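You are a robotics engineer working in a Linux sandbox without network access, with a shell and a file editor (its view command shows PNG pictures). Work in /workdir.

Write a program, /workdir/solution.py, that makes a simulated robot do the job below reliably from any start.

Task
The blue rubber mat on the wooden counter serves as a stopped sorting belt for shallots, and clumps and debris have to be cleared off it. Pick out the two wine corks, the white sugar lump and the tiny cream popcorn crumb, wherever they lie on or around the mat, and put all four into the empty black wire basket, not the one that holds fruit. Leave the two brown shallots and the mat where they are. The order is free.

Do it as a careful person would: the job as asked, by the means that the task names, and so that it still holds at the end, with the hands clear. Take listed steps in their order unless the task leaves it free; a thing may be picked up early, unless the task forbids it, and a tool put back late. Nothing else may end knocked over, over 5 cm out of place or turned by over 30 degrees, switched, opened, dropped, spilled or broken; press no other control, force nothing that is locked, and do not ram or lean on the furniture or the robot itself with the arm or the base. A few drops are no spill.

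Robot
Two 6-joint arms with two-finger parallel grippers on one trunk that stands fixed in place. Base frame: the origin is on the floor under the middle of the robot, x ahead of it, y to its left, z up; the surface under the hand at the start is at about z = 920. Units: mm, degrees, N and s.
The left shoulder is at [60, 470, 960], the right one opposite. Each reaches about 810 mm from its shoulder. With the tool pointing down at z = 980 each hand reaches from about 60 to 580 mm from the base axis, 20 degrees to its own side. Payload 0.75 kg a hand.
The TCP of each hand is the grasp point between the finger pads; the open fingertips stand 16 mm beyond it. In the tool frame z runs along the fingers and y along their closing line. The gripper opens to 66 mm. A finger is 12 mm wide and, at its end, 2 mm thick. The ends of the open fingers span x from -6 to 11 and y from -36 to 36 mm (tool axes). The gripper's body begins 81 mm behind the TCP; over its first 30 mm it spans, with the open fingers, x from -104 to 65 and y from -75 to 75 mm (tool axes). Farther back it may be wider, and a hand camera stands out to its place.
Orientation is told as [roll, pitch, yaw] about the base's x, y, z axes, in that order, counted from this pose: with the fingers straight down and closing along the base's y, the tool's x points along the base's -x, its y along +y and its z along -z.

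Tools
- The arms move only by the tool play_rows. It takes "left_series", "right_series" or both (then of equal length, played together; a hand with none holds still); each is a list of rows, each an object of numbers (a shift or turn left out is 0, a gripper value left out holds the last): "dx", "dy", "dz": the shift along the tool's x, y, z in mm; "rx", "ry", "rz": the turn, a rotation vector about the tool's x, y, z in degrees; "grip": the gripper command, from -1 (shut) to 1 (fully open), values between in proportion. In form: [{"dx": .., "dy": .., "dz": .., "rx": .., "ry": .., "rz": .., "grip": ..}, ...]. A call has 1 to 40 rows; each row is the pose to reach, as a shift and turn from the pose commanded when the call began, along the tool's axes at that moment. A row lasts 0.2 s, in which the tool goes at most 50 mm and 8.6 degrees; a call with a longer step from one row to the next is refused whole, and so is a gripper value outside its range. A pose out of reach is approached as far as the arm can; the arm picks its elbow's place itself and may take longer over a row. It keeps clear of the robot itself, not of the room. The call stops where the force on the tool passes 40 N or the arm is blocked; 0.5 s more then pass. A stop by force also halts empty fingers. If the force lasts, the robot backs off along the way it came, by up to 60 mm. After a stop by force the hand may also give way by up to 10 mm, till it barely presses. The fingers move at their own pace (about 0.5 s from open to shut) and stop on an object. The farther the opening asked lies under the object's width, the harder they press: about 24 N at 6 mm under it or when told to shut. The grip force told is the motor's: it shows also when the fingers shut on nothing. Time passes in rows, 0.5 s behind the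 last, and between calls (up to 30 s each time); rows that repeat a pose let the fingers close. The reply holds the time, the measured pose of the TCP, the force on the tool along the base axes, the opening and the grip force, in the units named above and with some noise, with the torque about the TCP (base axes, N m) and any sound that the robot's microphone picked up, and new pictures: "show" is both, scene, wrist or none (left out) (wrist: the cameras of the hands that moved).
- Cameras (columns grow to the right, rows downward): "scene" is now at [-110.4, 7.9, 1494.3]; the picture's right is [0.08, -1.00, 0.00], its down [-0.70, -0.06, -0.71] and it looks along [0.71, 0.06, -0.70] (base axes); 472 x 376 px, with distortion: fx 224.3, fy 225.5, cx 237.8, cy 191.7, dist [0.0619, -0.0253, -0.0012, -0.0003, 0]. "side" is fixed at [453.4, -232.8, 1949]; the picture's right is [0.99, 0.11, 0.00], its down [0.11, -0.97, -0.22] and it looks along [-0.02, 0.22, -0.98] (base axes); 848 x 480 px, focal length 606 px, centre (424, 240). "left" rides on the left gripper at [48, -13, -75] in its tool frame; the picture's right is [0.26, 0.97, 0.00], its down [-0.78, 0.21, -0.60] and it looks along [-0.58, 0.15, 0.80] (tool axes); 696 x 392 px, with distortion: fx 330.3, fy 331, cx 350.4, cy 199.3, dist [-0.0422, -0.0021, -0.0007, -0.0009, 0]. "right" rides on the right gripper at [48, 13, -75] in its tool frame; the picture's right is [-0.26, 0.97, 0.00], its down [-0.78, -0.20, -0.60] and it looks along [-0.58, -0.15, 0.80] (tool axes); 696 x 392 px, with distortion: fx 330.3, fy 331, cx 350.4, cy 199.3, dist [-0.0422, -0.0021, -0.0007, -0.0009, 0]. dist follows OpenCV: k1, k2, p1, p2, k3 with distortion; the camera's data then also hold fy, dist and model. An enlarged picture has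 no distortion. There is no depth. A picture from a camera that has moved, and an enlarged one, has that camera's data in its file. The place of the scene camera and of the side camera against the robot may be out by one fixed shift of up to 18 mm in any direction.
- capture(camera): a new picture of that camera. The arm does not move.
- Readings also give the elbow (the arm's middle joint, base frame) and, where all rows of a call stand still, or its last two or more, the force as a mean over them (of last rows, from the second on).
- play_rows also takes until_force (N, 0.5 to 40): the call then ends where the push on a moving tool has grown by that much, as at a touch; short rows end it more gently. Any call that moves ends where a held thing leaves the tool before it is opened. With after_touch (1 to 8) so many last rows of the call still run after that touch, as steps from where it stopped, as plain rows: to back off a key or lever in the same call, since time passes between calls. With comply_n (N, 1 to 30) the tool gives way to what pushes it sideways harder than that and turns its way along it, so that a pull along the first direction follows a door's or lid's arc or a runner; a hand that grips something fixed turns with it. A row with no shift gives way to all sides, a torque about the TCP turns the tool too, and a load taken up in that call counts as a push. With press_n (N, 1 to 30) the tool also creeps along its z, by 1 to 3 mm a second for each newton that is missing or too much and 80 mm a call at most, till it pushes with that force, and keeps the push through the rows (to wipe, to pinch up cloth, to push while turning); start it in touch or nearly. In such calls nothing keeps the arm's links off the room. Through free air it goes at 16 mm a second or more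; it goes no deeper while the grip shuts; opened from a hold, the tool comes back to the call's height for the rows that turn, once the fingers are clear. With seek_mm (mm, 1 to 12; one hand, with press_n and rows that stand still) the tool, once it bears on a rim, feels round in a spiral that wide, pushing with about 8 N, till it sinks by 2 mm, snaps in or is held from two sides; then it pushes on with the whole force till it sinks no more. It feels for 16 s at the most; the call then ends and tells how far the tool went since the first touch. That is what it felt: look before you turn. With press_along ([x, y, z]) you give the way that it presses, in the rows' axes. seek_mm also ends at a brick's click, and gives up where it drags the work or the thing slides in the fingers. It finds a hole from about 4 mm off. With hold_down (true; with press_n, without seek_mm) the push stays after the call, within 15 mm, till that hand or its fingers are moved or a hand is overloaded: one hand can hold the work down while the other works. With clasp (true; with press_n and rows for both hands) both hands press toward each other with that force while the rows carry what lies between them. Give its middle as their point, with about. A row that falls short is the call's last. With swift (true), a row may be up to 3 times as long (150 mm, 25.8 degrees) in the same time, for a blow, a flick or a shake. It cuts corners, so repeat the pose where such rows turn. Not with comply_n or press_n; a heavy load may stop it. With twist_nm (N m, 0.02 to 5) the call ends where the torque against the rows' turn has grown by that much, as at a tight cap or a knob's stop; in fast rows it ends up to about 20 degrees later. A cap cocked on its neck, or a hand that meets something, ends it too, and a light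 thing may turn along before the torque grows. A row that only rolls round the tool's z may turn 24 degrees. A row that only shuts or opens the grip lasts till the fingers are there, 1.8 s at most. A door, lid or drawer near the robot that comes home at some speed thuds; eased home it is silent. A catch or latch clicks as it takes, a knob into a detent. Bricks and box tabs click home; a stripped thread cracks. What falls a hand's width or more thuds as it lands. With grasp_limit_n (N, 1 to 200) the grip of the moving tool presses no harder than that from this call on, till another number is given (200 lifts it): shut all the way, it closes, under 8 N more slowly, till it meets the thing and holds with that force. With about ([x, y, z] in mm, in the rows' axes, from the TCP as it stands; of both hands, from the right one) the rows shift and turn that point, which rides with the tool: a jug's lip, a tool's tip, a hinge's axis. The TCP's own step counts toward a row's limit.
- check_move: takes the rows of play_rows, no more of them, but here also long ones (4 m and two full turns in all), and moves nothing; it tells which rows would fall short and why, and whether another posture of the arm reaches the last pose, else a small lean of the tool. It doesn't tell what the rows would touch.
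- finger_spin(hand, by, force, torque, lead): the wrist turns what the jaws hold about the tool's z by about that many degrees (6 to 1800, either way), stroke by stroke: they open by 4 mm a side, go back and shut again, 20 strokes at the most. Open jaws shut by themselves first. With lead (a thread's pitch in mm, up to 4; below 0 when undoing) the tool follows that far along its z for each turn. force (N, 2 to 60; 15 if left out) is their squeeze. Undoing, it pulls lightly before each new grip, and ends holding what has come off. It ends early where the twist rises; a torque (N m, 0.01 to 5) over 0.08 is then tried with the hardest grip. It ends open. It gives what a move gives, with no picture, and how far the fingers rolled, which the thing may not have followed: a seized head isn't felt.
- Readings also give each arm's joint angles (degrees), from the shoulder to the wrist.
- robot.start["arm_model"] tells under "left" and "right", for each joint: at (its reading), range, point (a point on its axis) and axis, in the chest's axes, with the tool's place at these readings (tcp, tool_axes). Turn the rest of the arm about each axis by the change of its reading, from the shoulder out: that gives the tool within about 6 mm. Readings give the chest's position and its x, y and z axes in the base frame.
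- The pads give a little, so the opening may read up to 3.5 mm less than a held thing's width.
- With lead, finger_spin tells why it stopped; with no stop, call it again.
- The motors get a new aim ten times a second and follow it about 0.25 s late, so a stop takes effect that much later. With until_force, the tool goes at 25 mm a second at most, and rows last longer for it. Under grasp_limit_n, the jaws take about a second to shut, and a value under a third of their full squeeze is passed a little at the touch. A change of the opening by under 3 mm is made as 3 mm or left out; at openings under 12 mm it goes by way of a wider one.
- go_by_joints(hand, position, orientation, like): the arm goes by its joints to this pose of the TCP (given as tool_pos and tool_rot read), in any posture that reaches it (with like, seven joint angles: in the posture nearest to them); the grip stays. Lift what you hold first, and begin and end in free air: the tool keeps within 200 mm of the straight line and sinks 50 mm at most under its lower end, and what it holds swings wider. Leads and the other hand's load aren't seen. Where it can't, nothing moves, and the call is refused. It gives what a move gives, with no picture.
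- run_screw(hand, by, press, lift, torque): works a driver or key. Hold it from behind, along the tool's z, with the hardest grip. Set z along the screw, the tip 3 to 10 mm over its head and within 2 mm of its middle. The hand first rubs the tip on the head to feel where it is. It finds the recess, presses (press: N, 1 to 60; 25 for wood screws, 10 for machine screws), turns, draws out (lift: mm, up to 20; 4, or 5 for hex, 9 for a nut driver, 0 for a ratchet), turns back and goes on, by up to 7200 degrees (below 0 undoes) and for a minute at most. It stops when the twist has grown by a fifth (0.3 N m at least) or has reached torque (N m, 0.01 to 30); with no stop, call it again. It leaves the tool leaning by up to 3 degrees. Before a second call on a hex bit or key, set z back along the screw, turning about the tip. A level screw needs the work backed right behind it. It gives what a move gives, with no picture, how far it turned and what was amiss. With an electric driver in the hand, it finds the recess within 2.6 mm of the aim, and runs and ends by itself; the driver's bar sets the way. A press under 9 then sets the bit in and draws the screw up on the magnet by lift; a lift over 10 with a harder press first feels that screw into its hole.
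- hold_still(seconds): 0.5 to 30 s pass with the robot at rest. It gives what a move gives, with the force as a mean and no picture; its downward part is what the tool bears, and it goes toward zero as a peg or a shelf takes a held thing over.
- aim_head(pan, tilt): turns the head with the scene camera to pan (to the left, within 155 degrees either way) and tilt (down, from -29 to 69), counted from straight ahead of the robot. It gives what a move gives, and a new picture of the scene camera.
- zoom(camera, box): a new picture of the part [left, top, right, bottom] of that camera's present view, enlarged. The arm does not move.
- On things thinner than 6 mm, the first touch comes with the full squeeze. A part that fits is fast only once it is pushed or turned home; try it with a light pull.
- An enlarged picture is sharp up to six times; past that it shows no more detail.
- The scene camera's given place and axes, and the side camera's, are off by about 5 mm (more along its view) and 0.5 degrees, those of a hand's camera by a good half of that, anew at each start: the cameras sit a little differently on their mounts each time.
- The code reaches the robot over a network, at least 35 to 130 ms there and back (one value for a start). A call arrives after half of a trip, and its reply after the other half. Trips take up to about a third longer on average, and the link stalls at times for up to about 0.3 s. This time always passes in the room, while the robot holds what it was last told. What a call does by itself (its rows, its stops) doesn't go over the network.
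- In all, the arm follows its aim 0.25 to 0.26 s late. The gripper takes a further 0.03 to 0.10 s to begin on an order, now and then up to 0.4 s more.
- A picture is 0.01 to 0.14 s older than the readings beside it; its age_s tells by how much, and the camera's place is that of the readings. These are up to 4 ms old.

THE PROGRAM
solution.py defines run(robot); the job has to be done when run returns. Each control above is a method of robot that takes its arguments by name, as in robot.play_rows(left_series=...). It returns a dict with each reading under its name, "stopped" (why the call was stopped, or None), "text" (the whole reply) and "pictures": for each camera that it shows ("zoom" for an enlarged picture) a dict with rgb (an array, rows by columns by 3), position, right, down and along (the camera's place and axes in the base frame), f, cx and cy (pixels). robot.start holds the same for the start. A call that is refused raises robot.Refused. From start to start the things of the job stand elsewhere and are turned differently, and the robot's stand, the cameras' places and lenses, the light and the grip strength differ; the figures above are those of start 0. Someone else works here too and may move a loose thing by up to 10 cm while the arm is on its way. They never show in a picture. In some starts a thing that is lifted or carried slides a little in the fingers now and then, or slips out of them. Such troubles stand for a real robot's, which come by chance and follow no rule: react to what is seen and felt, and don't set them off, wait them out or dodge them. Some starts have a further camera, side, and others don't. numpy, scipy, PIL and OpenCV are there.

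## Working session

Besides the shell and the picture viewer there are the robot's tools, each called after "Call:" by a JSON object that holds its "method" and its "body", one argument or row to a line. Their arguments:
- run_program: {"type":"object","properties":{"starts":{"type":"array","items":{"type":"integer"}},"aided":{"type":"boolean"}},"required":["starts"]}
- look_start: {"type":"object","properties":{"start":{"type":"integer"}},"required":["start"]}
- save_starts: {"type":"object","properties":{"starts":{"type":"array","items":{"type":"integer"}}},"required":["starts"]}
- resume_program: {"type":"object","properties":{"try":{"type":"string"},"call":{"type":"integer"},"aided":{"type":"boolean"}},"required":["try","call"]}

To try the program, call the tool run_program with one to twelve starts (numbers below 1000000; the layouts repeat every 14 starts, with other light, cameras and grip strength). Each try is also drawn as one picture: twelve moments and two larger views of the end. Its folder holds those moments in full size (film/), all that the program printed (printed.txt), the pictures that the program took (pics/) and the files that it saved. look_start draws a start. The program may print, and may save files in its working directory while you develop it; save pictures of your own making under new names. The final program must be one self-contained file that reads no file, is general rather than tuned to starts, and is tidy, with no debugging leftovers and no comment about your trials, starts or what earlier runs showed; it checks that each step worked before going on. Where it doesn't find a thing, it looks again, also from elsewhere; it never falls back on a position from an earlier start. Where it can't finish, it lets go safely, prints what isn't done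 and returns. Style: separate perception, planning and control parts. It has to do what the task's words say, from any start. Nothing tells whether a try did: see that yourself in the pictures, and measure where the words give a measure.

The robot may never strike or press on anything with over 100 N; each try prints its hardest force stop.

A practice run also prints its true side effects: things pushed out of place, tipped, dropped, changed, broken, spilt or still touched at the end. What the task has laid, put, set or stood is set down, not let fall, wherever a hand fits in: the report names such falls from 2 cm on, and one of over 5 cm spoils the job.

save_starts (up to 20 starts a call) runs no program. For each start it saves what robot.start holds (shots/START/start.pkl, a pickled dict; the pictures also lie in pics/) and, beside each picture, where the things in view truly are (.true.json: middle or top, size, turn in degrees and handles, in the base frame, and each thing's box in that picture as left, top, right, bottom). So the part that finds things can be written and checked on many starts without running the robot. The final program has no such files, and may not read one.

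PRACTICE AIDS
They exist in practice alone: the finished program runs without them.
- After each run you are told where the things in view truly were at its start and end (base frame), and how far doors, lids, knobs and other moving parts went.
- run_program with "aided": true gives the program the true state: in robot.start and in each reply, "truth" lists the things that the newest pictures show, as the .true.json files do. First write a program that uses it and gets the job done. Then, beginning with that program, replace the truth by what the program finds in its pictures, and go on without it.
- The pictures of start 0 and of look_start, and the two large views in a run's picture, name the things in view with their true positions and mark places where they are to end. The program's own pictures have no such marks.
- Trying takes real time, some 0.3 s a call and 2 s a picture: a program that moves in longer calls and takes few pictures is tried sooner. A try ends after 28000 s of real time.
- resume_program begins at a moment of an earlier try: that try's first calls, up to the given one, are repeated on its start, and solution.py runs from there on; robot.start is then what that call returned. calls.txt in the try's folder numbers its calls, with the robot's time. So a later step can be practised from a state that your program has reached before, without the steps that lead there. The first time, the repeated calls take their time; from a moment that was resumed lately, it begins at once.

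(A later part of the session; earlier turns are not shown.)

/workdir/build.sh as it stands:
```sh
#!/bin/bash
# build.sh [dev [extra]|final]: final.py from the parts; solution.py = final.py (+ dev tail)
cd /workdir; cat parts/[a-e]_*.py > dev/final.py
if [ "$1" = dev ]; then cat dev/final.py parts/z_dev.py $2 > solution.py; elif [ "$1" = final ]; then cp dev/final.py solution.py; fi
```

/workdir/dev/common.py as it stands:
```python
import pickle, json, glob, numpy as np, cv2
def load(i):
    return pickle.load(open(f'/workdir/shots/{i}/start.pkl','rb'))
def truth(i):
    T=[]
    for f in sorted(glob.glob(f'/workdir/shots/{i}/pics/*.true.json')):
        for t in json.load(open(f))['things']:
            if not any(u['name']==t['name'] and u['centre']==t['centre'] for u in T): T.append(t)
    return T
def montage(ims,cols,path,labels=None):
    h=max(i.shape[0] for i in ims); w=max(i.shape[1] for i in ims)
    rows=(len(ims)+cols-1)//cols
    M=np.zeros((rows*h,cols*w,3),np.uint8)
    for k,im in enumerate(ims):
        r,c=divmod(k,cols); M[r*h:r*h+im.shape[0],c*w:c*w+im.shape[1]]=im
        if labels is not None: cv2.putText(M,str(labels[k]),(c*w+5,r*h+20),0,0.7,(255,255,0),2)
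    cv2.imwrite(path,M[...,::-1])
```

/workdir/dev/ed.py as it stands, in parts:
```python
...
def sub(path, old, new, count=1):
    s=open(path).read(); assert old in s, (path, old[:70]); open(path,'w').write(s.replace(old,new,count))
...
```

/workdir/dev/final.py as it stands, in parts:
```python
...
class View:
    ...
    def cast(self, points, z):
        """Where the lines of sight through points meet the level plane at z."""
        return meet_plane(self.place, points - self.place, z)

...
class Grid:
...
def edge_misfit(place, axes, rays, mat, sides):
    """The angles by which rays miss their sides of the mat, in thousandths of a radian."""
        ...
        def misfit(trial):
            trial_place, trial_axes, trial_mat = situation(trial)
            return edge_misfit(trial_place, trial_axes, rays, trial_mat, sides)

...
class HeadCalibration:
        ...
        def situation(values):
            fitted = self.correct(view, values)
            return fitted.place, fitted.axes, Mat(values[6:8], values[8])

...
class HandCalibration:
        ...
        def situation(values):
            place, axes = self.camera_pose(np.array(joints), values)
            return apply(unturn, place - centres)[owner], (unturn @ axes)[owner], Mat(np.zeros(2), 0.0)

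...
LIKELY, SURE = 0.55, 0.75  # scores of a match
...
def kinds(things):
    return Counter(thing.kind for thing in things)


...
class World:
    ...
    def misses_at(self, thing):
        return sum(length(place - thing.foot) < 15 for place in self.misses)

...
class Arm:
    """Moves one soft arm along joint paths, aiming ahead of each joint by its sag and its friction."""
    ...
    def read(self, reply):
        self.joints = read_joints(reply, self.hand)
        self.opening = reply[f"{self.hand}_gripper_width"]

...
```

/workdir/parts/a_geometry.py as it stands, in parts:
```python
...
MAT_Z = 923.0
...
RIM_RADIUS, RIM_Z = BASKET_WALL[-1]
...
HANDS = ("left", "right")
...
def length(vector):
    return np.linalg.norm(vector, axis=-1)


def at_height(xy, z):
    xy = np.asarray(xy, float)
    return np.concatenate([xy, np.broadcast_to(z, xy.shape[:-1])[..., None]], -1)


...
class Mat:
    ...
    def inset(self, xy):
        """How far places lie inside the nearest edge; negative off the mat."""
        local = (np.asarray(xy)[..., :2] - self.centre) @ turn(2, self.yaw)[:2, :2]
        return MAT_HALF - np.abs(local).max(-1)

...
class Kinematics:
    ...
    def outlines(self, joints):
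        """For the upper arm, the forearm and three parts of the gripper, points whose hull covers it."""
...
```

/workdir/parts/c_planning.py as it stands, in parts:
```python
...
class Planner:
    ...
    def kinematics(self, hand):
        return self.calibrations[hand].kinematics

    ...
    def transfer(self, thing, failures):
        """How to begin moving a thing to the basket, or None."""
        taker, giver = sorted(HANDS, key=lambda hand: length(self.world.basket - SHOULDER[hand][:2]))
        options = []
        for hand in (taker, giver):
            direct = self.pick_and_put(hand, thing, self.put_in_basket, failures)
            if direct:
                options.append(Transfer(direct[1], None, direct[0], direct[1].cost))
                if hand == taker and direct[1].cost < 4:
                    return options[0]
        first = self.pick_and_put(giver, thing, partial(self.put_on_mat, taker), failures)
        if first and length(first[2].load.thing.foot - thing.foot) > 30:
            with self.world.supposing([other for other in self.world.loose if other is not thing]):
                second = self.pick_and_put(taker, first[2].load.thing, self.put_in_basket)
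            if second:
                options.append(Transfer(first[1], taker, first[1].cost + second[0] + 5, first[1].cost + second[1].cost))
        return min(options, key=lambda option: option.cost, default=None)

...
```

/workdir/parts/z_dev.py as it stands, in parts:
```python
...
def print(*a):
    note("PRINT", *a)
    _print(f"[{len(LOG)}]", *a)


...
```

```bash
cd /workdir; cat parts/d_control.py parts/e_task.py
```

```text
# ======================================================================================
# Control
# ======================================================================================

def read_joints(reply, hand):
    """An arm's joint angles, with their rounding made up for by the finer reading of the TCP."""
    kinematics = Kinematics(hand)
    joints = np.delete(reply[f"{hand}_joint angles"], 2) * JOINT_SIGNS[hand]
    place = kinematics.pose(joints)[0]
    slopes = (kinematics.pose(joints + 0.01 * np.eye(6))[0] - place).T / 0.01
    return joints + np.linalg.pinv(slopes) @ (reply[f"{hand}_tool_pos"] - place)


class Arm:
    """Moves one soft arm along joint paths, aiming ahead of each joint by its sag and its friction."""
    MOST_ROWS = 36

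    def __init__(self, robot, hand):
        self.robot, self.hand = robot, hand
        self.kinematics = Kinematics(hand)
        self.drag = np.zeros(6)  # where each joint rests in its band of friction, from -1 to 1
        self.roughness = np.ones(6)
        self.read(robot.start)

    def read(self, reply):
        self.joints = read_joints(reply, self.hand)
        self.opening = reply[f"{self.hand}_gripper_width"]

    def sag_and_friction(self, joints):
        """The joints' lags in degrees; those of shoulder and elbow grow with the weight that they bear."""
        elbow, wrist, tcp = (((point - SHOULDER[self.hand])[..., :2] * heading(joints[..., 0])).sum(-1)
                             for point in self.kinematics.chain(joints)[:3])
        outboard = 0.0083 * wrist + 0.004 * tcp
        torques = np.multiply.outer(outboard + 0.0081 * elbow, np.eye(6)[1])
        torques += np.multiply.outer(outboard - 0.0123 * elbow, np.eye(6)[2])
        sag = [0, 0, 0, 0, -0.07, 0] - torques * [0, 0.15, 0.1, 0, 0, 0]
        friction = [0.12, 0.55, 0, 0.12, 0.2, 0.2] + np.abs(torques) * [0, 0.065, 0.14, 0, 0, 0]
        return sag, friction * self.roughness

    def play(self, rows, **options):
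        """Play rows. Returns False if a force that may be mere friction has stopped them."""
        try:
            reply = self.robot.play_rows(**{f"{self.hand}_series": rows}, **options)
        except self.robot.Refused as refusal:
            raise Trouble(f"the {self.hand} arm refused a move: {refusal}") from refusal
        self.read(reply)
        if reply["stopped"]:
            self.drag = np.zeros(6)
            if "force" not in reply["stopped"] or self.joints[2] > STRETCHED_ELBOW + 10:
                raise Trouble(f"the {self.hand} arm was {reply['stopped']}")
        return not reply["stopped"]

    def track(self, path, rest, opening):
        """Play a finely divided path that begins at the present posture. Returns whether it was played through."""
        drags = [self.drag]
        for change in np.diff(path, axis=0):
            drags.append(np.clip(drags[-1] + change / 0.03, -1, 1))
        sag, friction = self.sag_and_friction(path)
        aims = self.kinematics.subdivide(path + sag + friction * drags, 45, 8)
        for first in range(0, len(aims) - 1, self.MOST_ROWS):
            places, axes = self.kinematics.pose(aims[first:first + self.MOST_ROWS + 1])
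            steps = np.c_[(places[1:] - places[0]) @ axes[0], rotation_vector(axes[0].T @ axes[1:])]
            rows = [dict(zip(("dx", "dy", "dz", "rx", "ry", "rz"), row)) for row in steps.tolist()]
            if opening is not None:
                rows[0]["grip"] = grip_command(opening)
            if not self.play(rows + rows[-1:] * rest):
                return False
        self.drag = drags[-1]
        return True

    def follow(self, path, step=28, rest=0, opening=None):
        """Go through joint postures, at most step mm a row, and then rest for some rows."""
        for _ in range(3):
            path = self.kinematics.subdivide(np.vstack([self.joints, path]), step, step / 5)
            if self.track(path, rest, opening):
                return
            path = path[min(self.error(path).argmin() + 1, len(path) - 1):]
        raise Trouble(f"the {self.hand} arm keeps being stopped by a force")

    def error(self, goal):
        return length(self.kinematics.pose(goal)[0] - self.kinematics.pose(self.joints)[0])

    def settle(self, goal, tolerance):
        """Set the arm right in free air, and learn its friction from how far the joints that reverse fall short."""
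        for _ in range(3):
            if self.error(goal) > tolerance:
                before = self.drag
                self.follow(goal, 8, rest=2)
                short = np.clip((goal - self.joints) * self.drag / self.sag_and_friction(goal)[1], -0.5, 0.5)
                self.roughness = np.clip(self.roughness * (1 + 0.25 * short * (before * self.drag < -0.99)), 0.6, 1.6)

    def approach(self, path, tolerance):
        """Go slowly along a path, set right short of its end, and land. Returns how far off its end the hand stays."""
        self.follow(path[:-1], 10, rest=2)
        if self.error(path[-2]) < 10:
            self.settle(path[-2], 1.3 * tolerance)
            self.follow(path[-1], 4, rest=2)
            for slack in (1, 1.5):
                if slack * tolerance < self.error(path[-1]) < 8:
                    self.follow(path[-1], 4, rest=2)
        return self.error(path[-1])

    def withdraw(self, path):
        """Go back along a path to its beginning, from the nearest point of it."""
        self.follow(path[max(self.error(path).argmin() - 1, 0)::-1], 12)

    def grip(self, opening, force=None):
        options = {} if force is None else {"grasp_limit_n": force}
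        self.play([{"grip": grip_command(opening)}] * 3, **options)

    def wait(self, seconds):
        self.read(self.robot.hold_still(seconds=seconds))

    def picture(self):
        self.wait(0.6)
        return View.of(self.robot.capture(camera=self.hand)["pictures"][self.hand])


def grip_command(opening):
    return float(np.clip(2 * opening / FULL_OPENING - 1, -1, 1))


class Head:
    """The head camera. It stays as last aimed and takes enlarged pictures of places."""

    def __init__(self, robot):
        self.robot, self.wide = robot, None

    def aim(self, pan, tilt):
        self.wide = View.of(self.robot.aim_head(pan=pan, tilt=tilt)["pictures"]["scene"])
        return self.wide

    def picture(self):
        return View.of(self.robot.capture(camera="scene")["pictures"]["scene"])

    def zoom(self, points):
        pixels = self.wide.project(points)
        low = np.clip(np.floor(pixels.min(0)) - 2, 0, self.wide.size - 20)
        high = np.clip(np.ceil(pixels.max(0)) + 2, low + 20, self.wide.size)
        reply = self.robot.zoom(camera="scene", box=[int(v) for v in (*low, *high)])
        return View.of(reply["pictures"]["zoom"])


# ======================================================================================
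# The job
# ======================================================================================

GRIP_FORCE = {"cork": 14, "sugar lump": 12, "popcorn crumb": 5}
HEAD_AIMS = ((0, 42), (0, 30), (25, 42), (-25, 42), (0, 55), (50, 42), (-50, 42))
CALIBRATION_LOOKS = (  # the point of the mat (ahead and to the left, as seen from the arm), yaw, lean, height
    (-60, 0, 0, -5, 1190), (-130, 130, 35, 10, 1100), (60, 130, -30, 25, 1090),
    (130, 0, 0, 35, 1090), (60, -130, 30, 25, 1090), (-130, -130, -35, 5, 1100),
)
SPARE_LOOKS = ((0, 0, 45, 10, 1160), (0, 0, -45, 10, 1160), (-180, 0, 0, 15, 1130))
MOST_TURNS, MOST_SEARCHES = 30, 4


class Job:
    def __init__(self, robot):
        self.arms = {hand: Arm(robot, hand) for hand in HANDS}
        self.head, self.head_calibration = Head(robot), HeadCalibration()
        self.calibrations = {hand: HandCalibration(hand, View.of(robot.start["pictures"][hand]), arm.joints)
                             for hand, arm in self.arms.items()}
        self.world = self.planner = None
        self.loads = {}
        self.failures = []

    # ---- Moving about ----

    def go(self, hand, goal, opening=None, rest=0):
        self.park(but=hand)
        arm = self.arms[hand]
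        widest = max(arm.opening, opening or 0)
        arm.follow(self.planner.route(hand, arm.joints, goal, widest, self.loads.get(hand)), rest=rest, opening=opening)

    def park(self, but=None):
        """Take the hands out of each other's way and out of the head camera's view of the counter."""
        for hand, arm in self.arms.items():
            home = arm.kinematics.joints(SHOULDER[hand] + [200, 0, 200], tool_axes(0, 10))
            if hand != but and arm.error(home) > 60:
                load = self.loads.get(hand)
                arm.follow(self.planner.route(hand, arm.joints, home, arm.opening, load) if self.planner else home)

    # ---- Looking with the head ----

    def zoom(self, points):
        return self.head_calibration.correct(self.head.zoom(points))

    def find_work(self):
        """Aim the head at the mat and the empty basket, and calibrate it."""
        for aim in HEAD_AIMS:
            wide = self.head.aim(*aim)
            self.head_calibration = HeadCalibration()
            mat = find_mat(wide)
            mat = mat and self.head_calibration.fit(self.head.zoom(mat.corners(15)), mat, camera_too=True)
            if mat is None:
                continue
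            wide = self.head_calibration.correct(wide)
            fruit = find_fruit(wide, mat.centre)
            rings = [centre for centre, _ in find_dark_outlines(wide, circle(RIM_RADIUS + 4), mat.centre, 650, 3.0)
                     if centre[0] > RIM_RADIUS and (fruit is None or length(centre - fruit) > RIM_RADIUS + 60)]
            for ring in sorted(rings[:5], key=lambda centre: length(centre - mat.centre)):
                basket, contrast = self.sight_basket(ring, 35)
                if contrast > 0.38:
                    self.world = World(mat, basket, fruit)
                    self.planner = Planner(self.world, self.calibrations)
                    return
        raise Trouble("the mat and the empty basket were not both found")

    def sight_basket(self, around, reach):
        arms = [part for hand, arm in self.arms.items() for part in self.calibrations[hand].kinematics.outlines(arm.joints)]
        return find_basket(self.zoom(at_height(around + circle(RIM_RADIUS + reach), RIM_Z)), around, reach, arms)

    def basket_moved(self, least):
        """Look for the basket, and note its new place if it has moved by at least so much."""
        centre, contrast = self.sight_basket(self.world.basket, 115)
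        moved = contrast > 0.25 and length(centre - self.world.basket) >= least
        if moved:
            self.world.move_basket(centre)
        return moved

    def survey(self):
        """Look at the basket, the mat and what lies on it, with the hands out of the way."""
        world = self.world
        self.park()
        self.basket_moved(2.5)
        for _ in range(3):
            view = self.head.zoom(np.vstack([world.mat.corners(15), world.mat.corners() + [0, 0, 45]]))
            mat = self.head_calibration.fit(view, world.mat, camera_too=False)
            if mat and length(mat.corners() - world.mat.corners()).max() < 4:
                world.see_counter(self.head_calibration.correct(view), world.mat.centre, ())
                return
            world.mat = mat or find_mat(self.head_calibration.correct(self.head.picture())) or world.mat
        raise Trouble("the mat is not to be seen")

    # ---- Looking with the hands ----

    def corrected(self, hand, view):
        """A hand's picture in the mat's frame, and the outlines of the fingers in it."""
        calibration = self.calibrations[hand]
        return calibration.correct(view), calibration.finger_outlines(view, self.arms[hand].opening)

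    def look_with(self, hand, target):
        """Take a picture with a hand's camera, and refine the calibration and the map by it."""
        view = self.arms[hand].picture()
        self.calibrations[hand].add(view, self.world.mat)
        self.calibrations[hand].fit()
        view, fingers = self.corrected(hand, view)
        self.world.see_counter(view, target[:2], fingers)

    def go_to_see(self, target, *wishes):
        """Bring the nearest hand that can see a point there. Returns that hand, or None."""
        for hand in sorted(HANDS, key=lambda hand: length(target - SHOULDER[hand])):
            goal = self.planner.look(hand, target, *wishes)
            if goal is not None:
                self.go(hand, goal, FULL_OPENING, rest=2)
                return hand
        return None

    def calibrate(self, hand):
        calibration, mat, views = self.calibrations[hand], self.world.mat, []
        for looks in (CALIBRATION_LOOKS, SPARE_LOOKS):
            for ahead, aside, *wishes in looks:
                target = at_height(mat.centre, MAT_Z) + turn(2, bearing(hand, mat.centre)) @ [ahead, aside, 0]
                goal = self.planner.look(hand, target, *wishes)
                if goal is not None:
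                    self.go(hand, goal, FULL_OPENING, rest=2)
                    views.append(self.arms[hand].picture())
                    calibration.add(views[-1], mat)
            if views:
                calibration.fit_mount(views)
                if calibration.fit() >= 4:
                    break
        else:
            raise Trouble(f"the {hand} hand could not be calibrated against the mat")
        for view, fingers in (self.corrected(hand, view) for view in views):
            self.world.see_counter(view, mat.centre, fingers)

    def look_into_basket(self, *wishes):
        hand = self.go_to_see(at_height(self.world.basket, BASKET_FLOOR_Z), *wishes)
        if hand:
            self.basket_moved(8)
            self.world.see_basket(*self.corrected(hand, self.arms[hand].picture()))

    def search(self):
        """Look for what is missing: round the mat with the head, then in the basket and all round with the hands."""
        world = self.world
        spots = Grid(world.mat.centre, 720, 240).places.reshape(-1, 2)
        spots = [spot for spot in spots if world.surroundings(spot + circle(80)).any()]
        for spot in sorted(spots, key=lambda spot: length(spot - world.basket)):
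            world.see_counter(self.zoom(at_height(spot + circle(165), MAT_Z)), spot, ())
        sweep = [world.basket + way for way in circle(RIM_RADIUS + 30, 6)] + [world.mat.centre]
        sweep += [corner[:2] for corner in world.mat.corners(-20)]
        looks = [partial(self.look_into_basket, yaw, 0, 1200) for yaw in (40, -40)]
        for look in looks + [partial(self.look_at, at_height(spot, MAT_Z)) for spot in sweep]:
            if world.leads or not world.missing:
                return
            look()

    def look_at(self, target):
        hand = self.go_to_see(target, 0, 0, 1140)
        if hand:
            self.look_with(hand, target)

    # ---- Picking and putting ----

    def line_up(self, reach):
        """Bring a hand to the stand-off of a pick, sighting the thing afresh. Returns the pick as then planned."""
        hand, arm, planner = reach.hand, self.arms[reach.hand], self.planner
        self.go(hand, planner.raised(hand, reach.standoff, OVER_THE_RIM + 16), reach.opening)
        if self.basket_moved(8):
            raise Trouble("the basket has been moved")
        for _ in range(4):
            self.go(hand, reach.standoff, reach.opening, rest=2)
            self.look_with(hand, reach.load.thing.foot)
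            kind, thing = reach.load.thing.kind, self.world.nearest_like(reach.load.thing, 30)
            if thing is None:
                raise Trouble(f"the {kind} is not where it was")
            reach = planner.pick(hand, thing, reach.load.lean, like=reach, failures=self.failures_at(thing))
            if reach is None:
                raise Trouble(f"the {hand} hand cannot get at the {kind}")
            if arm.error(reach.standoff) < 15 and np.abs(reach.standoff - arm.joints).max() < 12:
                break
        else:
            self.go(hand, reach.standoff, reach.opening)
        arm.follow(reach.standoff, 10, opening=reach.opening)
        return reach

    def pick(self, reach):
        """Take a thing. A hold across its corners may twist out, so other sides are tried first."""
        arm, load, way_out = self.arms[reach.hand], reach.load, reach.path
        kind, tolerance = load.thing.kind, 1 + 0.06 * load.thing.shape.height
        try:
            if arm.approach(reach.path, tolerance) > tolerance + 4.5:
                raise Trouble(f"something holds the {reach.hand} hand back from the {kind}")
            arm.grip(0, GRIP_FORCE[kind])
            width = arm.opening
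            across_corners = width > load.width + 1.2 and len(self.failures_at(load.thing)) < 3
            if across_corners or not self.holds(reach.hand, load):
                arm.grip(reach.opening)
                raise Trouble(f"no sure hold of the {kind}, with the fingers {width:.0f} mm apart")
            self.loads[reach.hand] = replace(load, width=width + 1)
            self.world.loose.remove(load.thing)
            way_out = self.planner.lift(reach)
        finally:
            arm.withdraw(way_out)

    def holds(self, hand, load):
        """Whether the fingers stand as far apart as they would with this load between them."""
        return 0.8 * np.ptp(load.thing.shape.points, axis=0).min() - 4.5 < self.arms[hand].opening < load.width + 7

    def failures_at(self, thing):
        return [reach for reach in self.failures if length(reach.load.thing.foot - thing.foot) < 15]

    def put(self, hand, plan, register):
        """Set a hand's load down where plan(hand, load, failures) says, and enter it in a register."""
        arm, load, failures = self.arms[hand], self.loads[hand], []
        for _ in range(5):
            reach = plan(hand, load, failures)
            if reach is None:
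                break
            self.go(hand, reach.standoff, rest=1)
            if self.basket_moved(6):
                continue
            try:
                arm.follow(reach.path[:4], 10)
                if self.basket_moved(6):
                    continue
                if arm.approach(reach.path[4:], 3.0) > 14:
                    failures.append(reach)
                    continue
                if not self.holds(hand, load):
                    raise Trouble(f"the {load.thing.kind} has slipped out")
                arm.grip(reach.opening)
                del self.loads[hand]
                register.append(reach.load.thing)
                return
            finally:
                arm.withdraw(reach.path)
        raise Trouble(f"no way to set the {load.thing.kind} down")

    def free_hands(self):
        """Set down on the mat whatever a hand still holds; what has slipped out may be in the basket."""
        for hand, load in list(self.loads.items()):
            self.arms[hand].wait(1.0)
            if self.holds(hand, load):
                self.put(hand, partial(self.planner.put_on_mat, hand), self.world.loose)
            else:
                del self.loads[hand]
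                self.look_into_basket()

    def choose_transfer(self):
        for allowance in (0, 5, 10):
            self.planner.allowance = allowance
            transfer = self.planner.next_transfer(self.world.debris, self.failures_at)
            if transfer:
                return transfer
        self.world.misses += 2 * [thing.foot for thing in self.world.debris]
        raise Trouble("no hand can get at what is left")

    def move_next(self):
        """Move the thing that is easiest to get at: into the basket, or to where the other hand can take it."""
        transfer = self.choose_transfer()
        reach, taker = transfer.pick, transfer.taker
        try:
            reach = self.line_up(reach)
            self.pick(reach)
        except Trouble:
            self.failures.append(reach)
            self.world.misses.append(reach.load.thing.foot)
            raise
        if taker:
            self.put(reach.hand, partial(self.planner.put_on_mat, taker), self.world.loose)
        else:
            self.put(reach.hand, self.planner.put_in_basket, self.world.stored)
            self.look_into_basket()

    # ---- The whole ----

    def prepare(self):
        self.park()
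        self.find_work()
        self.survey()
        for hand in HANDS:
            self.calibrate(hand)

    def clear_debris(self):
        """Move things one by one, from a fresh look each time, till none is left or nothing more helps."""
        world, searches = self.world, 0
        for _ in range(MOST_TURNS):
            try:
                self.free_hands()
                self.survey()
                if world.missing and not world.leads and searches < MOST_SEARCHES:
                    searches += 1
                    self.search()
                if all(world.misses_at(thing) >= 6 for thing in world.debris):
                    return
                self.move_next()
            except Trouble as trouble:
                print(f"Setback: {trouble}.")

    def report(self):
        missing = self.world.missing if self.world else WANTED
        if missing:
            print("Not done. Not seen in the basket: " + ", ".join(missing.elements()) + ".")
        elif self.world.debris:
            print("Not done. Still on the mat: " + ", ".join(thing.kind for thing in self.world.debris) + ".")
        else:
            print("Done: both corks, the sugar lump and the popcorn crumb are in the basket.")

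    def run(self):
        for steps in ((self.prepare, self.clear_debris), (self.free_hands,), (self.park,)):
            try:
                for step in steps:
                    step()
            except Trouble as trouble:
                print(f"Stopped: {trouble}.")
        self.report()


def run(robot):
    Job(robot).run()
```

```bash
cd /workdir; ls runs/017_start70/film; cd dev; cat pics.py | head -30; python3 - <<'E'
import json,glob
for f in sorted(glob.glob('/workdir/runs/017_start70/pics/0[5-7]*.json')):
    d=json.load(open(f)); print(f.split('/')[-1], {k:d[k] for k in d if k in('time','age_s','position')})
E
```

```text
00_0s.png
01_21s.png
02_41s.png
03_66s.png
04_91s.png
05_112s.png
06_144s.png
07_172s.png
08_222s.png
09_283s.png
10_337s.png
11_412s.png
import pickle,sys,numpy as np,cv2
from common import montage
def pics(run,idx,cols=3,w=560,out='view/m.png'):
    L=pickle.load(open(f'/workdir/runs/{run}/log.pkl','rb')); ims=[];lab=[]
    for i in idx:
        for c,p in L[i-1]['pictures'].items():
            im=np.ascontiguousarray(p['rgb']); s=min(w/im.shape[1],w*0.8/im.shape[0])
            ims.append(cv2.resize(im,None,fx=s,fy=s,interpolation=cv2.INTER_AREA)); lab.append(f'{i} {c}')
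    montage(ims,cols,'/workdir/dev/'+out,lab)
if __name__=='__main__':
    pics(sys.argv[1],[int(a) for a in sys.argv[2].split(',')],*map(int,sys.argv[3:]))
053_right.json {'position': [252.7, -85.6, 1162.1], 'age_s': 0.028}
056_zoom.json {'position': [-107.3, -0.1, 1499.1], 'age_s': 0.034}
057_zoom.json {'position': [-107.3, -0.1, 1499.1], 'age_s': 0.035}
060_zoom.json {'position': [-107.3, -0.1, 1499.1], 'age_s': 0.045}
063_right.json {'position': [344.3, -26.6, 1045.3], 'age_s': 0.042}
074_zoom.json {'position': [-107.3, -0.1, 1499.1], 'age_s': 0.031}
075_zoom.json {'position': [-107.3, -0.1, 1499.1], 'age_s': 0.025}
078_zoom.json {'position': [-107.3, -0.1, 1499.1], 'age_s': 0.049}
```

```bash
cd /workdir/dev; python3 - <<'E'
import cv2,numpy as np
r='/workdir/runs/017_start70/'
ims=[cv2.imread(r+p) for p in ('pics/060_zoom.png','pics/063_right.png','film/04_91s.png','pics/075_zoom.png')]
ims=[cv2.resize(i,(700,int(700*i.shape[0]/i.shape[1]))) for i in ims]
H=max(i.shape[0] for i in ims)
ims=[np.pad(i,((0,H-i.shape[0]),(0,0),(0,0))) for i in ims]
cv2.imwrite('view/m.png',np.vstack([np.hstack(ims[:2]),np.hstack(ims[2:])]))
E
```

```text
(no output)
```

View /workdir/dev/view/m.png

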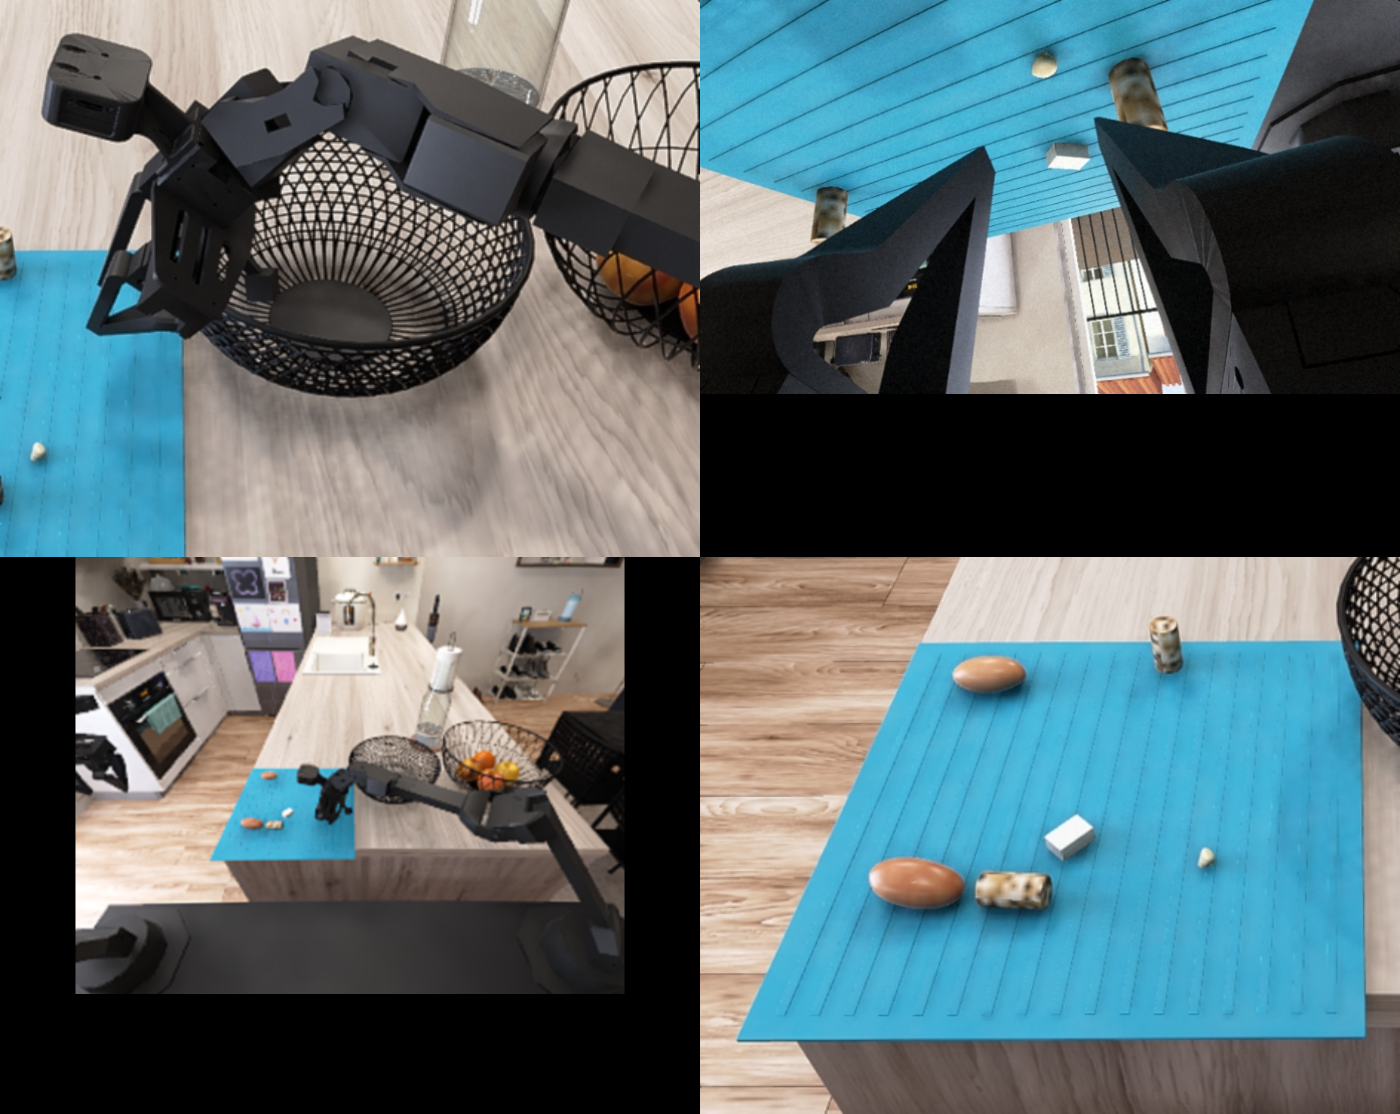

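```bash
cd /workdir; python3 - <<'E'
import pickle
L=pickle.load(open('runs/017_start70/log.pkl','rb'))
for i in range(49,57):
    e=L[i]; print(i+1,{k:(v if k not in('pictures','text') else '..') for k,v in e.items() if k in('name','call','args','kwargs','time','kw','tool')}, list(e.keys())[:40] if i==49 else '')
E
sed -n 1,45p parts/z_dev.py
```

```text
50 {'time': 81.1, 'call': 'play_rows', 'kw': {'right_series': [{'dx': 0.0, 'dy': 0.0, 'dz': 0.0, 'rx': 0.0, 'ry': 0.0, 'rz': 0.0, 'grip': 0.07294667116636577}, {'dx': 11.090252907394063, 'dy': -0.34112830960455165, 'dz': 23.245617059825832, 'rx': -1.100901144286671, 'ry': 1.946041918417375, 'rz': 0.6138816452559742}, {'dx': 23.07972449993132, 'dy': -0.161035654803051, 'dz': 46.10157254971406, 'rx': -2.195776563368805, 'ry': 3.896454676407007, 'rz': 1.2345147062014474}, {'dx': 35.95144730325524, 'dy': 0.5400960038690955, 'dz': 68.5229378104365, 'rx': -3.2843827023866936, 'ry': 5.851366915314143, 'rz': 1.861869623638276}, {'dx': 35.95144730325524, 'dy': 0.5400960038690955, 'dz': 68.5229378104365, 'rx': -3.2843827023866936, 'ry': 5.851366915314143, 'rz': 1.861869623638276}, {'dx': 35.95144730325524, 'dy': 0.5400960038690955, 'dz': 68.5229378104365, 'rx': -3.2843827023866936, 'ry': 5.851366915314143, 'rz': 1.861869623638276}, {'dx': 35.95144730325524, 'dy': 0.5400960038690955, 'dz': 68.5229378104365, 'rx': -3.2843827023866936, 'ry': 5.851366915314143, 'rz': 1.861869623638276}]}} ['stopped', 'text', 'time', 'left_tool_pos', 'left_tool_rot', 'left_force', 'left_mean force', 'left_torque', 'left_gripper_width', 'left_grasp_force', 'left_joint angles', 'left_elbow', 'right_tool_pos', 'right_tool_rot', 'right_force', 'right_mean force', 'right_torque', 'right_gripper_width', 'right_grasp_force', 'right_joint angles', 'right_elbow',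 "right joints allow a turn about the tool's z of", 'chest position', 'chest axes', 'head pan, tilt', 'pictures', 'call', 'kw']
51 {'time': 82.3, 'call': 'hold_still', 'kw': {'seconds': 0.6}} 
52 {'call': 'capture', 'kw': {'camera': 'right'}} 
53 {'time': 83.9, 'call': 'play_rows', 'kw': {'right_series': [{'dx': -5.053921955043647, 'dy': 2.2359034914613756, 'dz': -17.190502626648065, 'rx': 0.5602952955338159, 'ry': -0.33385190863502257, 'rz': 0.5976515838297913, 'grip': 0.09187564508915491}]}} 
54 {'time': 86.7, 'call': 'play_rows', 'kw': {'right_series': [{'dx': -4.7760057091305965, 'dy': -0.5137496473497004, 'dz': -4.532494926069683, 'rx': 0.5983134702605107, 'ry': -1.1217431626702998, 'rz': -0.7060875020778108}, {'dx': 5.434244773908654, 'dy': -2.6698136778239157, 'dz': 25.537243861947953, 'rx': -0.1840262602415177, 'ry': 0.7681994516347853, 'rz': 0.2770870787811119}, {'dx': 5.405254796097954, 'dy': -2.9645257233481015, 'dz': 35.10786248151212, 'rx': -0.17718179183511773, 'ry': 0.7649017439107093, 'rz': 0.29035336818401425}, {'dx': 5.376915902287255, 'dy': -3.249758765174397, 'dz': 44.407458361501014, 'rx': -0.1706341400798646, 'ry': 0.7619500170925012, 'rz': 0.3022624027071322}, {'dx': 5.3492882074655475, 'dy': -3.5244440348467414, 'dz': 53.40018006290728, 'rx': -0.1644169258819041, 'ry': 0.7593176759045216, 'rz': 0.31282879523356466}, {'dx': 5.322503253210252, 'dy': -3.787148080956527, 'dz': 62.03737335185114, 'rx': -0.15856783358043033, 'ry': 0.7569836783250344, 'rz': 0.3220667488750846}, {'dx': 5.296792221441978, 'dy': -4.035807300675579, 'dz': 70.248525360742, 'rx': -0.15313341983680337, 'ry': 0.7549334082960365, 'rz': 0.329988600787899}, {'dx': 5.272550872309722, 'dy': -4.267113674521637, 'dz': 77.92035887484806, 'rx': -0.14818044082356882, 'ry': 0.753161378418202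, 'rz': 0.3365991790364911}, {'dx': 5.250541573524289, 'dy': -4.474619321240001, 'dz': 84.83263404595196, 'rx': -0.14383192984771023, 'ry': 0.7516811802517177, 'rz': 0.34187046378496383}, {'dx': 5.250541573524289, 'dy': -4.474619321240001, 'dz': 84.83263404595196, 'rx': -0.14383192984771023, 'ry': 0.7516811802517177, 'rz': 0.34187046378496383}, {'dx': 5.250541573524289, 'dy': -4.474619321240001, 'dz': 84.83263404595196, 'rx': -0.14383192984771023, 'ry': 0.7516811802517177, 'rz': 0.34187046378496383}]}} 
55 {'time': 88.1, 'call': 'play_rows', 'kw': {'right_series': [{'dx': 0.37124513456951175, 'dy': 0.13166540311841107, 'dz': 2.1073999010496496, 'rx': -0.22188549466270602, 'ry': 0.32628366030723965, 'rz': -0.5826078681277737}, {'dx': -0.44107090260034737, 'dy': -0.4092897740232603, 'dz': 4.222134733864443, 'rx': -0.24601764330117964, 'ry': 0.30484797856668916, 'rz': -0.7652385571095435}, {'dx': -0.44107090260034737, 'dy': -0.4092897740232603, 'dz': 4.222134733864443, 'rx': -0.24601764330117964, 'ry': 0.30484797856668916, 'rz': -0.7652385571095435}, {'dx': -0.44107090260034737, 'dy': -0.4092897740232603, 'dz': 4.222134733864443, 'rx': -0.24601764330117964, 'ry': 0.30484797856668916, 'rz': -0.7652385571095435}]}} 
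56 {'time': 90.7, 'call': 'play_rows', 'kw': {'right_series': [{'grip': -1.0}, {'grip': -1.0}, {'grip': -1.0}], 'grasp_limit_n': 5}} 
57 {'time': 92.5, 'call': 'play_rows', 'kw': {'right_series': [{'grip': 0.09187564508915491}, {'grip': 0.09187564508915491}, {'grip': 0.09187564508915491}]}} 


# ---------------- development wrapper (not part of the final program) ----------------
import pickle, traceback, time, functools
np.set_printoptions(precision=1, suppress=True, linewidth=220)
LOG, LINES = [], []
NOW = [0.0]


def note(*a):
    LINES.append(f"[{len(LOG):3d} {NOW[0]:6.1f}] " + " ".join(str(x) for x in a))


_print = print
def print(*a):
    note("PRINT", *a)
    _print(f"[{len(LOG)}]", *a)


class Recorder:
    def __init__(self, robot):
        self._r, self.start, self.Refused = robot, robot.start, robot.Refused
        self._keep("start", {}, robot.start)

    def _keep(self, name, kw, r):
        d = {k: v for k, v in r.items() if k != "pictures"}
        d["pictures"] = {c: dict(p) for c, p in r.get("pictures", {}).items()}
        d["call"], d["kw"] = name, kw
        NOW[0] = r.get("time", NOW[0])
        LOG.append(d)
        if r.get("stopped"):
            note("STOPPED", r["stopped"], r.get("left_force"), r.get("right_force"))
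        for line in r.get("text", "").split("\n"):
            if "sound" in line.lower() or "heard" in line.lower():
                note("SOUND", line)

    def __getattr__(self, name):
        f = getattr(self._r, name)
        def call(**kw):
            r = f(**kw)
            self._keep(name, kw, r)
            return r
        return call
```

```bash
cd /workdir; cat > solution.py <<'E'
def run(robot):
    for i in range(9):
        r = robot.play_rows(right_series=[{"dz": 9.4 + (8 if i == 0 else 0)}], show="both")
        print(i, r["time"], r["right_tool_pos"])
E
```

```text
(no output)
```

Call:
{"method": "resume_program", "body": {
  "try": "017_start70",
  "call": 52
}}

```text
start 70: the program ran to its end; ended at 91 s after 9 calls; force stops 0; side effects: none; picture: runs/018_start70/film.png
truly, at the start (base frame, mm): wine cork middle [330.0, 129.0, 944.0], turned -112.0 degrees; mesh basket middle [508.0, -125.0, 973.0], turned 87.0 degrees; wine cork middle [569.0, 147.0, 944.0], turned -166.0 degrees; popcorn crumb middle [367.0, 99.0, 928.0], turned 31.0 degrees; sugar lump middle [385.0, 190.0, 929.0], turned 48.0 degrees; apple middle [481.0, -426.0, 956.0], turned -95.0 degrees; shallot middle [341.0, 277.0, 937.0], turned -90.0 degrees; fruit basket middle [530.0, -435.0, 988.0], turned -90.0 degrees; apple middle [522.0, -491.0, 957.0], turned -87.0 degrees; apple middle [539.0, -384.0, 959.0], turned -72.0 degrees; drying mat middle [420.0, 175.0, 921.0], turned -90.0 degrees; orange middle [584.0, -443.0, 961.0], turned -91.0 degrees; shallot middle [544.0, 281.0, 936.0], turned -90.0 degrees
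truly, at the end (base frame, mm): wine cork middle [337.0, 215.0, 934.0], turned 176.0 degrees; mesh basket middle [508.0, -125.0, 973.0], turned 87.0 degrees; wine cork middle [569.0, 147.0, 944.0], turned -166.0 degrees; popcorn crumb middle [367.0, 99.0, 928.0], turned 31.0 degrees; sugar lump middle [385.0, 190.0, 929.0], turned 48.0 degrees; drying mat middle [420.0, 175.0, 921.0], turned -90.0 degrees; shallot middle [341.0, 277.0, 937.0], turned -90.0 degrees; shallot middle [544.0, 281.0, 936.0], turned -90.0 degrees
0 84.8 [365.5, 55.3, 1006.9]
1 85.6 [365.2, 59.5, 998.1]
2 86.4 [365.6, 65.4, 988.8]
3 87.2 [365.3, 69.9, 981.6]
4 88.1 [365.1, 74.8, 974.6]
5 88.9 [365.9, 79.7, 966.7]
6 89.7 [366.1, 85.3, 958.4]
7 90.5 [366.6, 89.7, 949.7]
8 91.3 [367.0, 94.2, 941.9]
```

```bash
cd /workdir/dev; ./../build.sh dev; ls ../runs/018_start70/pics | grep png; python3 - <<'E'
import cv2,numpy as np,glob
from common import montage
fs=sorted(glob.glob('/workdir/runs/018_start70/pics/*_right.png'))
ims=[cv2.resize(cv2.imread(f)[...,::-1],(464,261)) for f in fs]
montage(ims,3,'/workdir/dev/view/m.png',[f.split('/')[-1] for f in fs])
E
```

```text
067_right.png
067_scene.png
068_right.png
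068_scene.png
069_right.png
069_scene.png
070_right.png
070_scene.png
071_right.png
071_scene.png
072_right.png
072_scene.png
073_right.png
073_scene.png
074_right.png
074_scene.png
075_right.png
075_scene.png
```

View /workdir/dev/view/m.png

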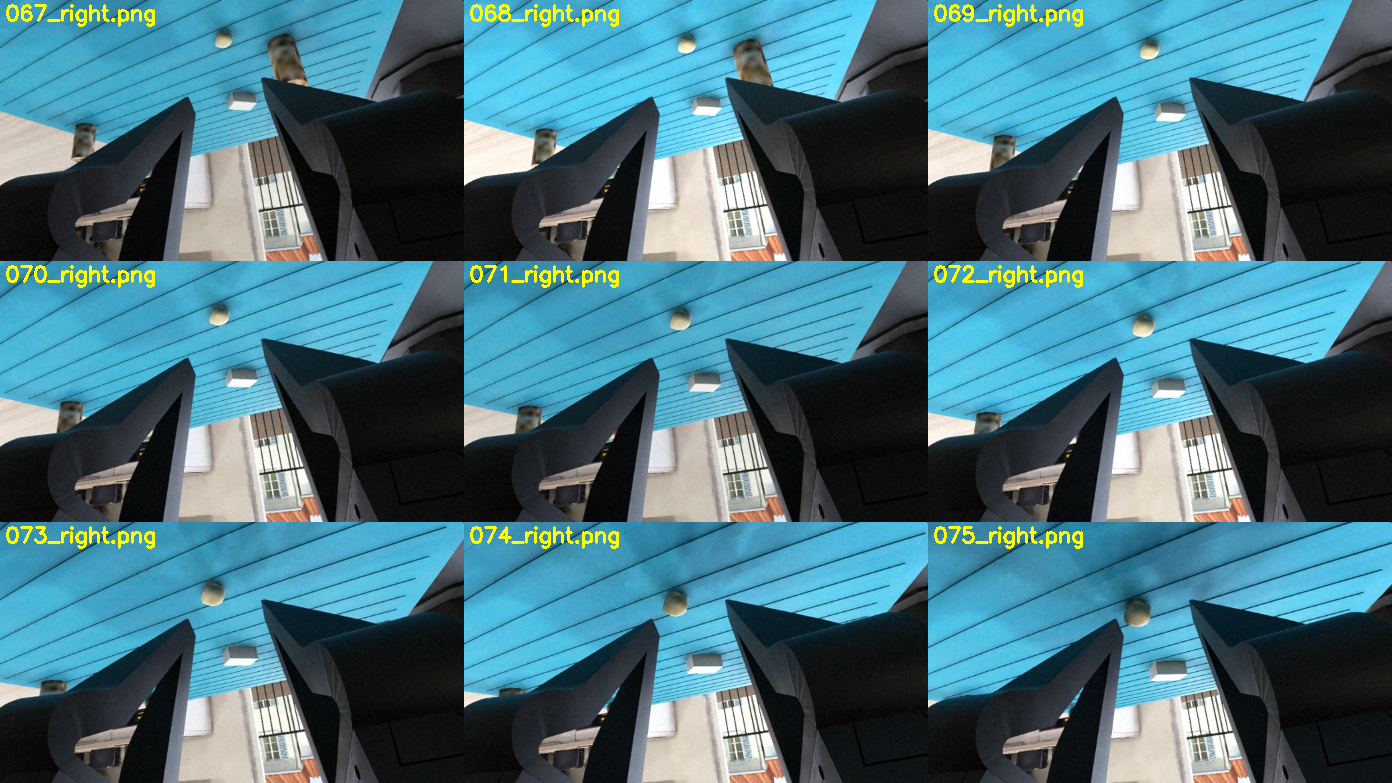

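```bash
cd /workdir; python3 - <<'E'
import ast,re,collections
src=open('dev/final.py').read(); t=ast.parse(src)
defs=collections.Counter(); uses=collections.Counter()
for n in ast.walk(t):
    if isinstance(n,(ast.FunctionDef,ast.ClassDef)): defs[n.name]+=1
    elif isinstance(n,ast.Name): (defs if isinstance(n.ctx,ast.Store) else uses)[n.id]+=1
    elif isinstance(n,ast.Attribute): (defs if isinstance(n.ctx,ast.Store) else uses)[n.attr]+=1
    elif isinstance(n,ast.alias): defs[n.asname or n.name]+=1
    elif isinstance(n,ast.arg): defs[n.arg]+=1
print('unused',[k for k in defs if not uses[k]])
# per function unused locals/args
for f in ast.walk(t):
    if isinstance(f,ast.FunctionDef):
        st={n.id for n in ast.walk(f) if isinstance(n,ast.Name) and isinstance(n.ctx,ast.Store)}|{a.arg for a in f.args.args}
        ld={n.id for n in ast.walk(f) if isinstance(n,ast.Name) and isinstance(n.ctx,ast.Load)}
        u=st-ld-{'_','self'}
        if u: print(f.name,u)
for i,l in enumerate(src.split('\n'),1):
    if len(l)>120: print(i,len(l),l)
print(len(src.split('\n')))
E
python3 -m pyflakes dev/final.py 2>&1 | head; cat dev/ed.py
```

```text
unused ['_']
679 127         self.known &= (radius < 105) & (length(view.cast(at_height(self.grid.places, MAT_Z), RIM_Z) - centre) < RIM_RADIUS - 8)
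836 121         lacking = self.missing - kinds(thing for thing in self.leads if thing in found or self.mat.inset(thing.foot) > 0)
1036 122             offspring = np.repeat(leaders, 40, 0) + random.normal(0, spread * (high - low), (40 * len(leaders), len(low)))
1187 122                                                        thing.kind == "cork", length(thing.foot[:2] - self.world.basket))):
1457 124         arms = [part for hand, arm in self.arms.items() for part in self.calibrations[hand].kinematics.outlines(arm.joints)]
1710
python3.13: No module named pyflakes
A,B,C,D,E,Z=[f'/workdir/parts/{n}' for n in ('a_geometry.py','b_perception.py','c_planning.py','d_control.py','e_task.py','z_dev.py')]
def sub(path, old, new, count=1):
    s=open(path).read(); assert old in s, (path, old[:70]); open(path,'w').write(s.replace(old,new,count))
def between(path, start, end, new):
    s=open(path).read(); a=s.index(start); b=s.index(end,a) if end else len(s); open(path,'w').write(s[:a]+new+s[b:])
```

```bash
cd /workdir/dev; python3 - <<'E'
from ed import *
sub(B,"""        self.known &= (radius < 105) & (length(view.cast(at_height(self.grid.places, MAT_Z), RIM_Z) - centre) < RIM_RADIUS - 8)
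""","""        at_the_rim = view.cast(at_height(self.grid.places, MAT_Z), RIM_Z)
        self.known &= (radius < 105) & (length(at_the_rim - centre) < RIM_RADIUS - 8)
""")
sub(B,"""        lacking = self.missing - kinds(thing for thing in self.leads if thing in found or self.mat.inset(thing.foot) > 0)
""","""        at_hand = [thing for thing in self.leads if thing in found or self.mat.inset(thing.foot) > 0]
        lacking = self.missing - kinds(at_hand)
""")
sub(C,"""            offspring = np.repeat(leaders, 40, 0) + random.normal(0, spread * (high - low), (40 * len(leaders), len(low)))
""","""            offspring = random.normal(np.repeat(leaders, 40, 0), spread * (high - low))
""")
sub(C,"""        options = []
        for thing in sorted(things, key=lambda thing: (self.world.misses_at(thing) // 2, thing.score < SURE,
                                                       thing.kind == "cork", length(thing.foot[:2] - self.world.basket))):
""","""        def rank(thing):
            return (self.world.misses_at(thing) // 2, thing.score < SURE, thing.kind == "cork",
                    length(thing.foot[:2] - self.world.basket))

        options = []
        for thing in sorted(things, key=rank):
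""")
sub(E,"""        arms = [part for hand, arm in self.arms.items() for part in self.calibrations[hand].kinematics.outlines(arm.joints)]
""","""        arms = [part for hand, arm in self.arms.items()
                for part in self.calibrations[hand].kinematics.outlines(arm.joints)]
""")
sub(E,"""        self.arms = {hand: Arm(robot, hand) for hand in HANDS}
""","""        self.setbacks = (Trouble, robot.Refused)
        self.arms = {hand: Arm(robot, hand) for hand in HANDS}
""")
sub(E,"""            except Trouble as trouble:
                print(f"Setback: {trouble}.")""","""            except self.setbacks as trouble:
                print(f"Setback: {trouble}.")""")
sub(E,"""            except Trouble as trouble:
                print(f"Stopped: {trouble}.")""","""            except self.setbacks as trouble:
                print(f"Stopped: {trouble}.")""")
import numpy as np
a=np.random.default_rng(0); b=np.random.default_rng(0); L=np.arange(6.).reshape(2,3); s=np.array([1,2,3.])
print(np.allclose(np.repeat(L,40,0)+a.normal(0,s,(80,3)), b.normal(np.repeat(L,40,0),s)))
E
cd ..; ./build.sh final; awk 'length>120' solution.py; python3 -c "import solution"; grep -n -i -E "start[0-9 ]|trial|debug|todo|open\(|pickle|truth" solution.py
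```

```text
True
426:        def misfit(trial):
427:            trial_place, trial_axes, trial_mat = situation(trial)
428:            return edge_misfit(trial_place, trial_axes, rays, trial_mat, sides)
754:        start = Thing(shape, at_height(xy, top.ground_z(xy)))
```

```bash
cd /workdir/dev; python3 - <<'E'
from ed import *
sub(B,"""        def misfit(trial):
            trial_place, trial_axes, trial_mat = situation(trial)
            return edge_misfit(trial_place, trial_axes, rays, trial_mat, sides)
""","""        def misfit(varied):
            varied_place, varied_axes, varied_mat = situation(varied)
            return edge_misfit(varied_place, varied_axes, rays, varied_mat, sides)
""")
E
cd ..; ./build.sh final; python3 -c "import solution"; md5sum solution.py; tail -5 solution.py
```

```text
6367ad045274abb1a7741f1f483e6a06  solution.py
        self.report()


def run(robot):
    Job(robot).run()
```

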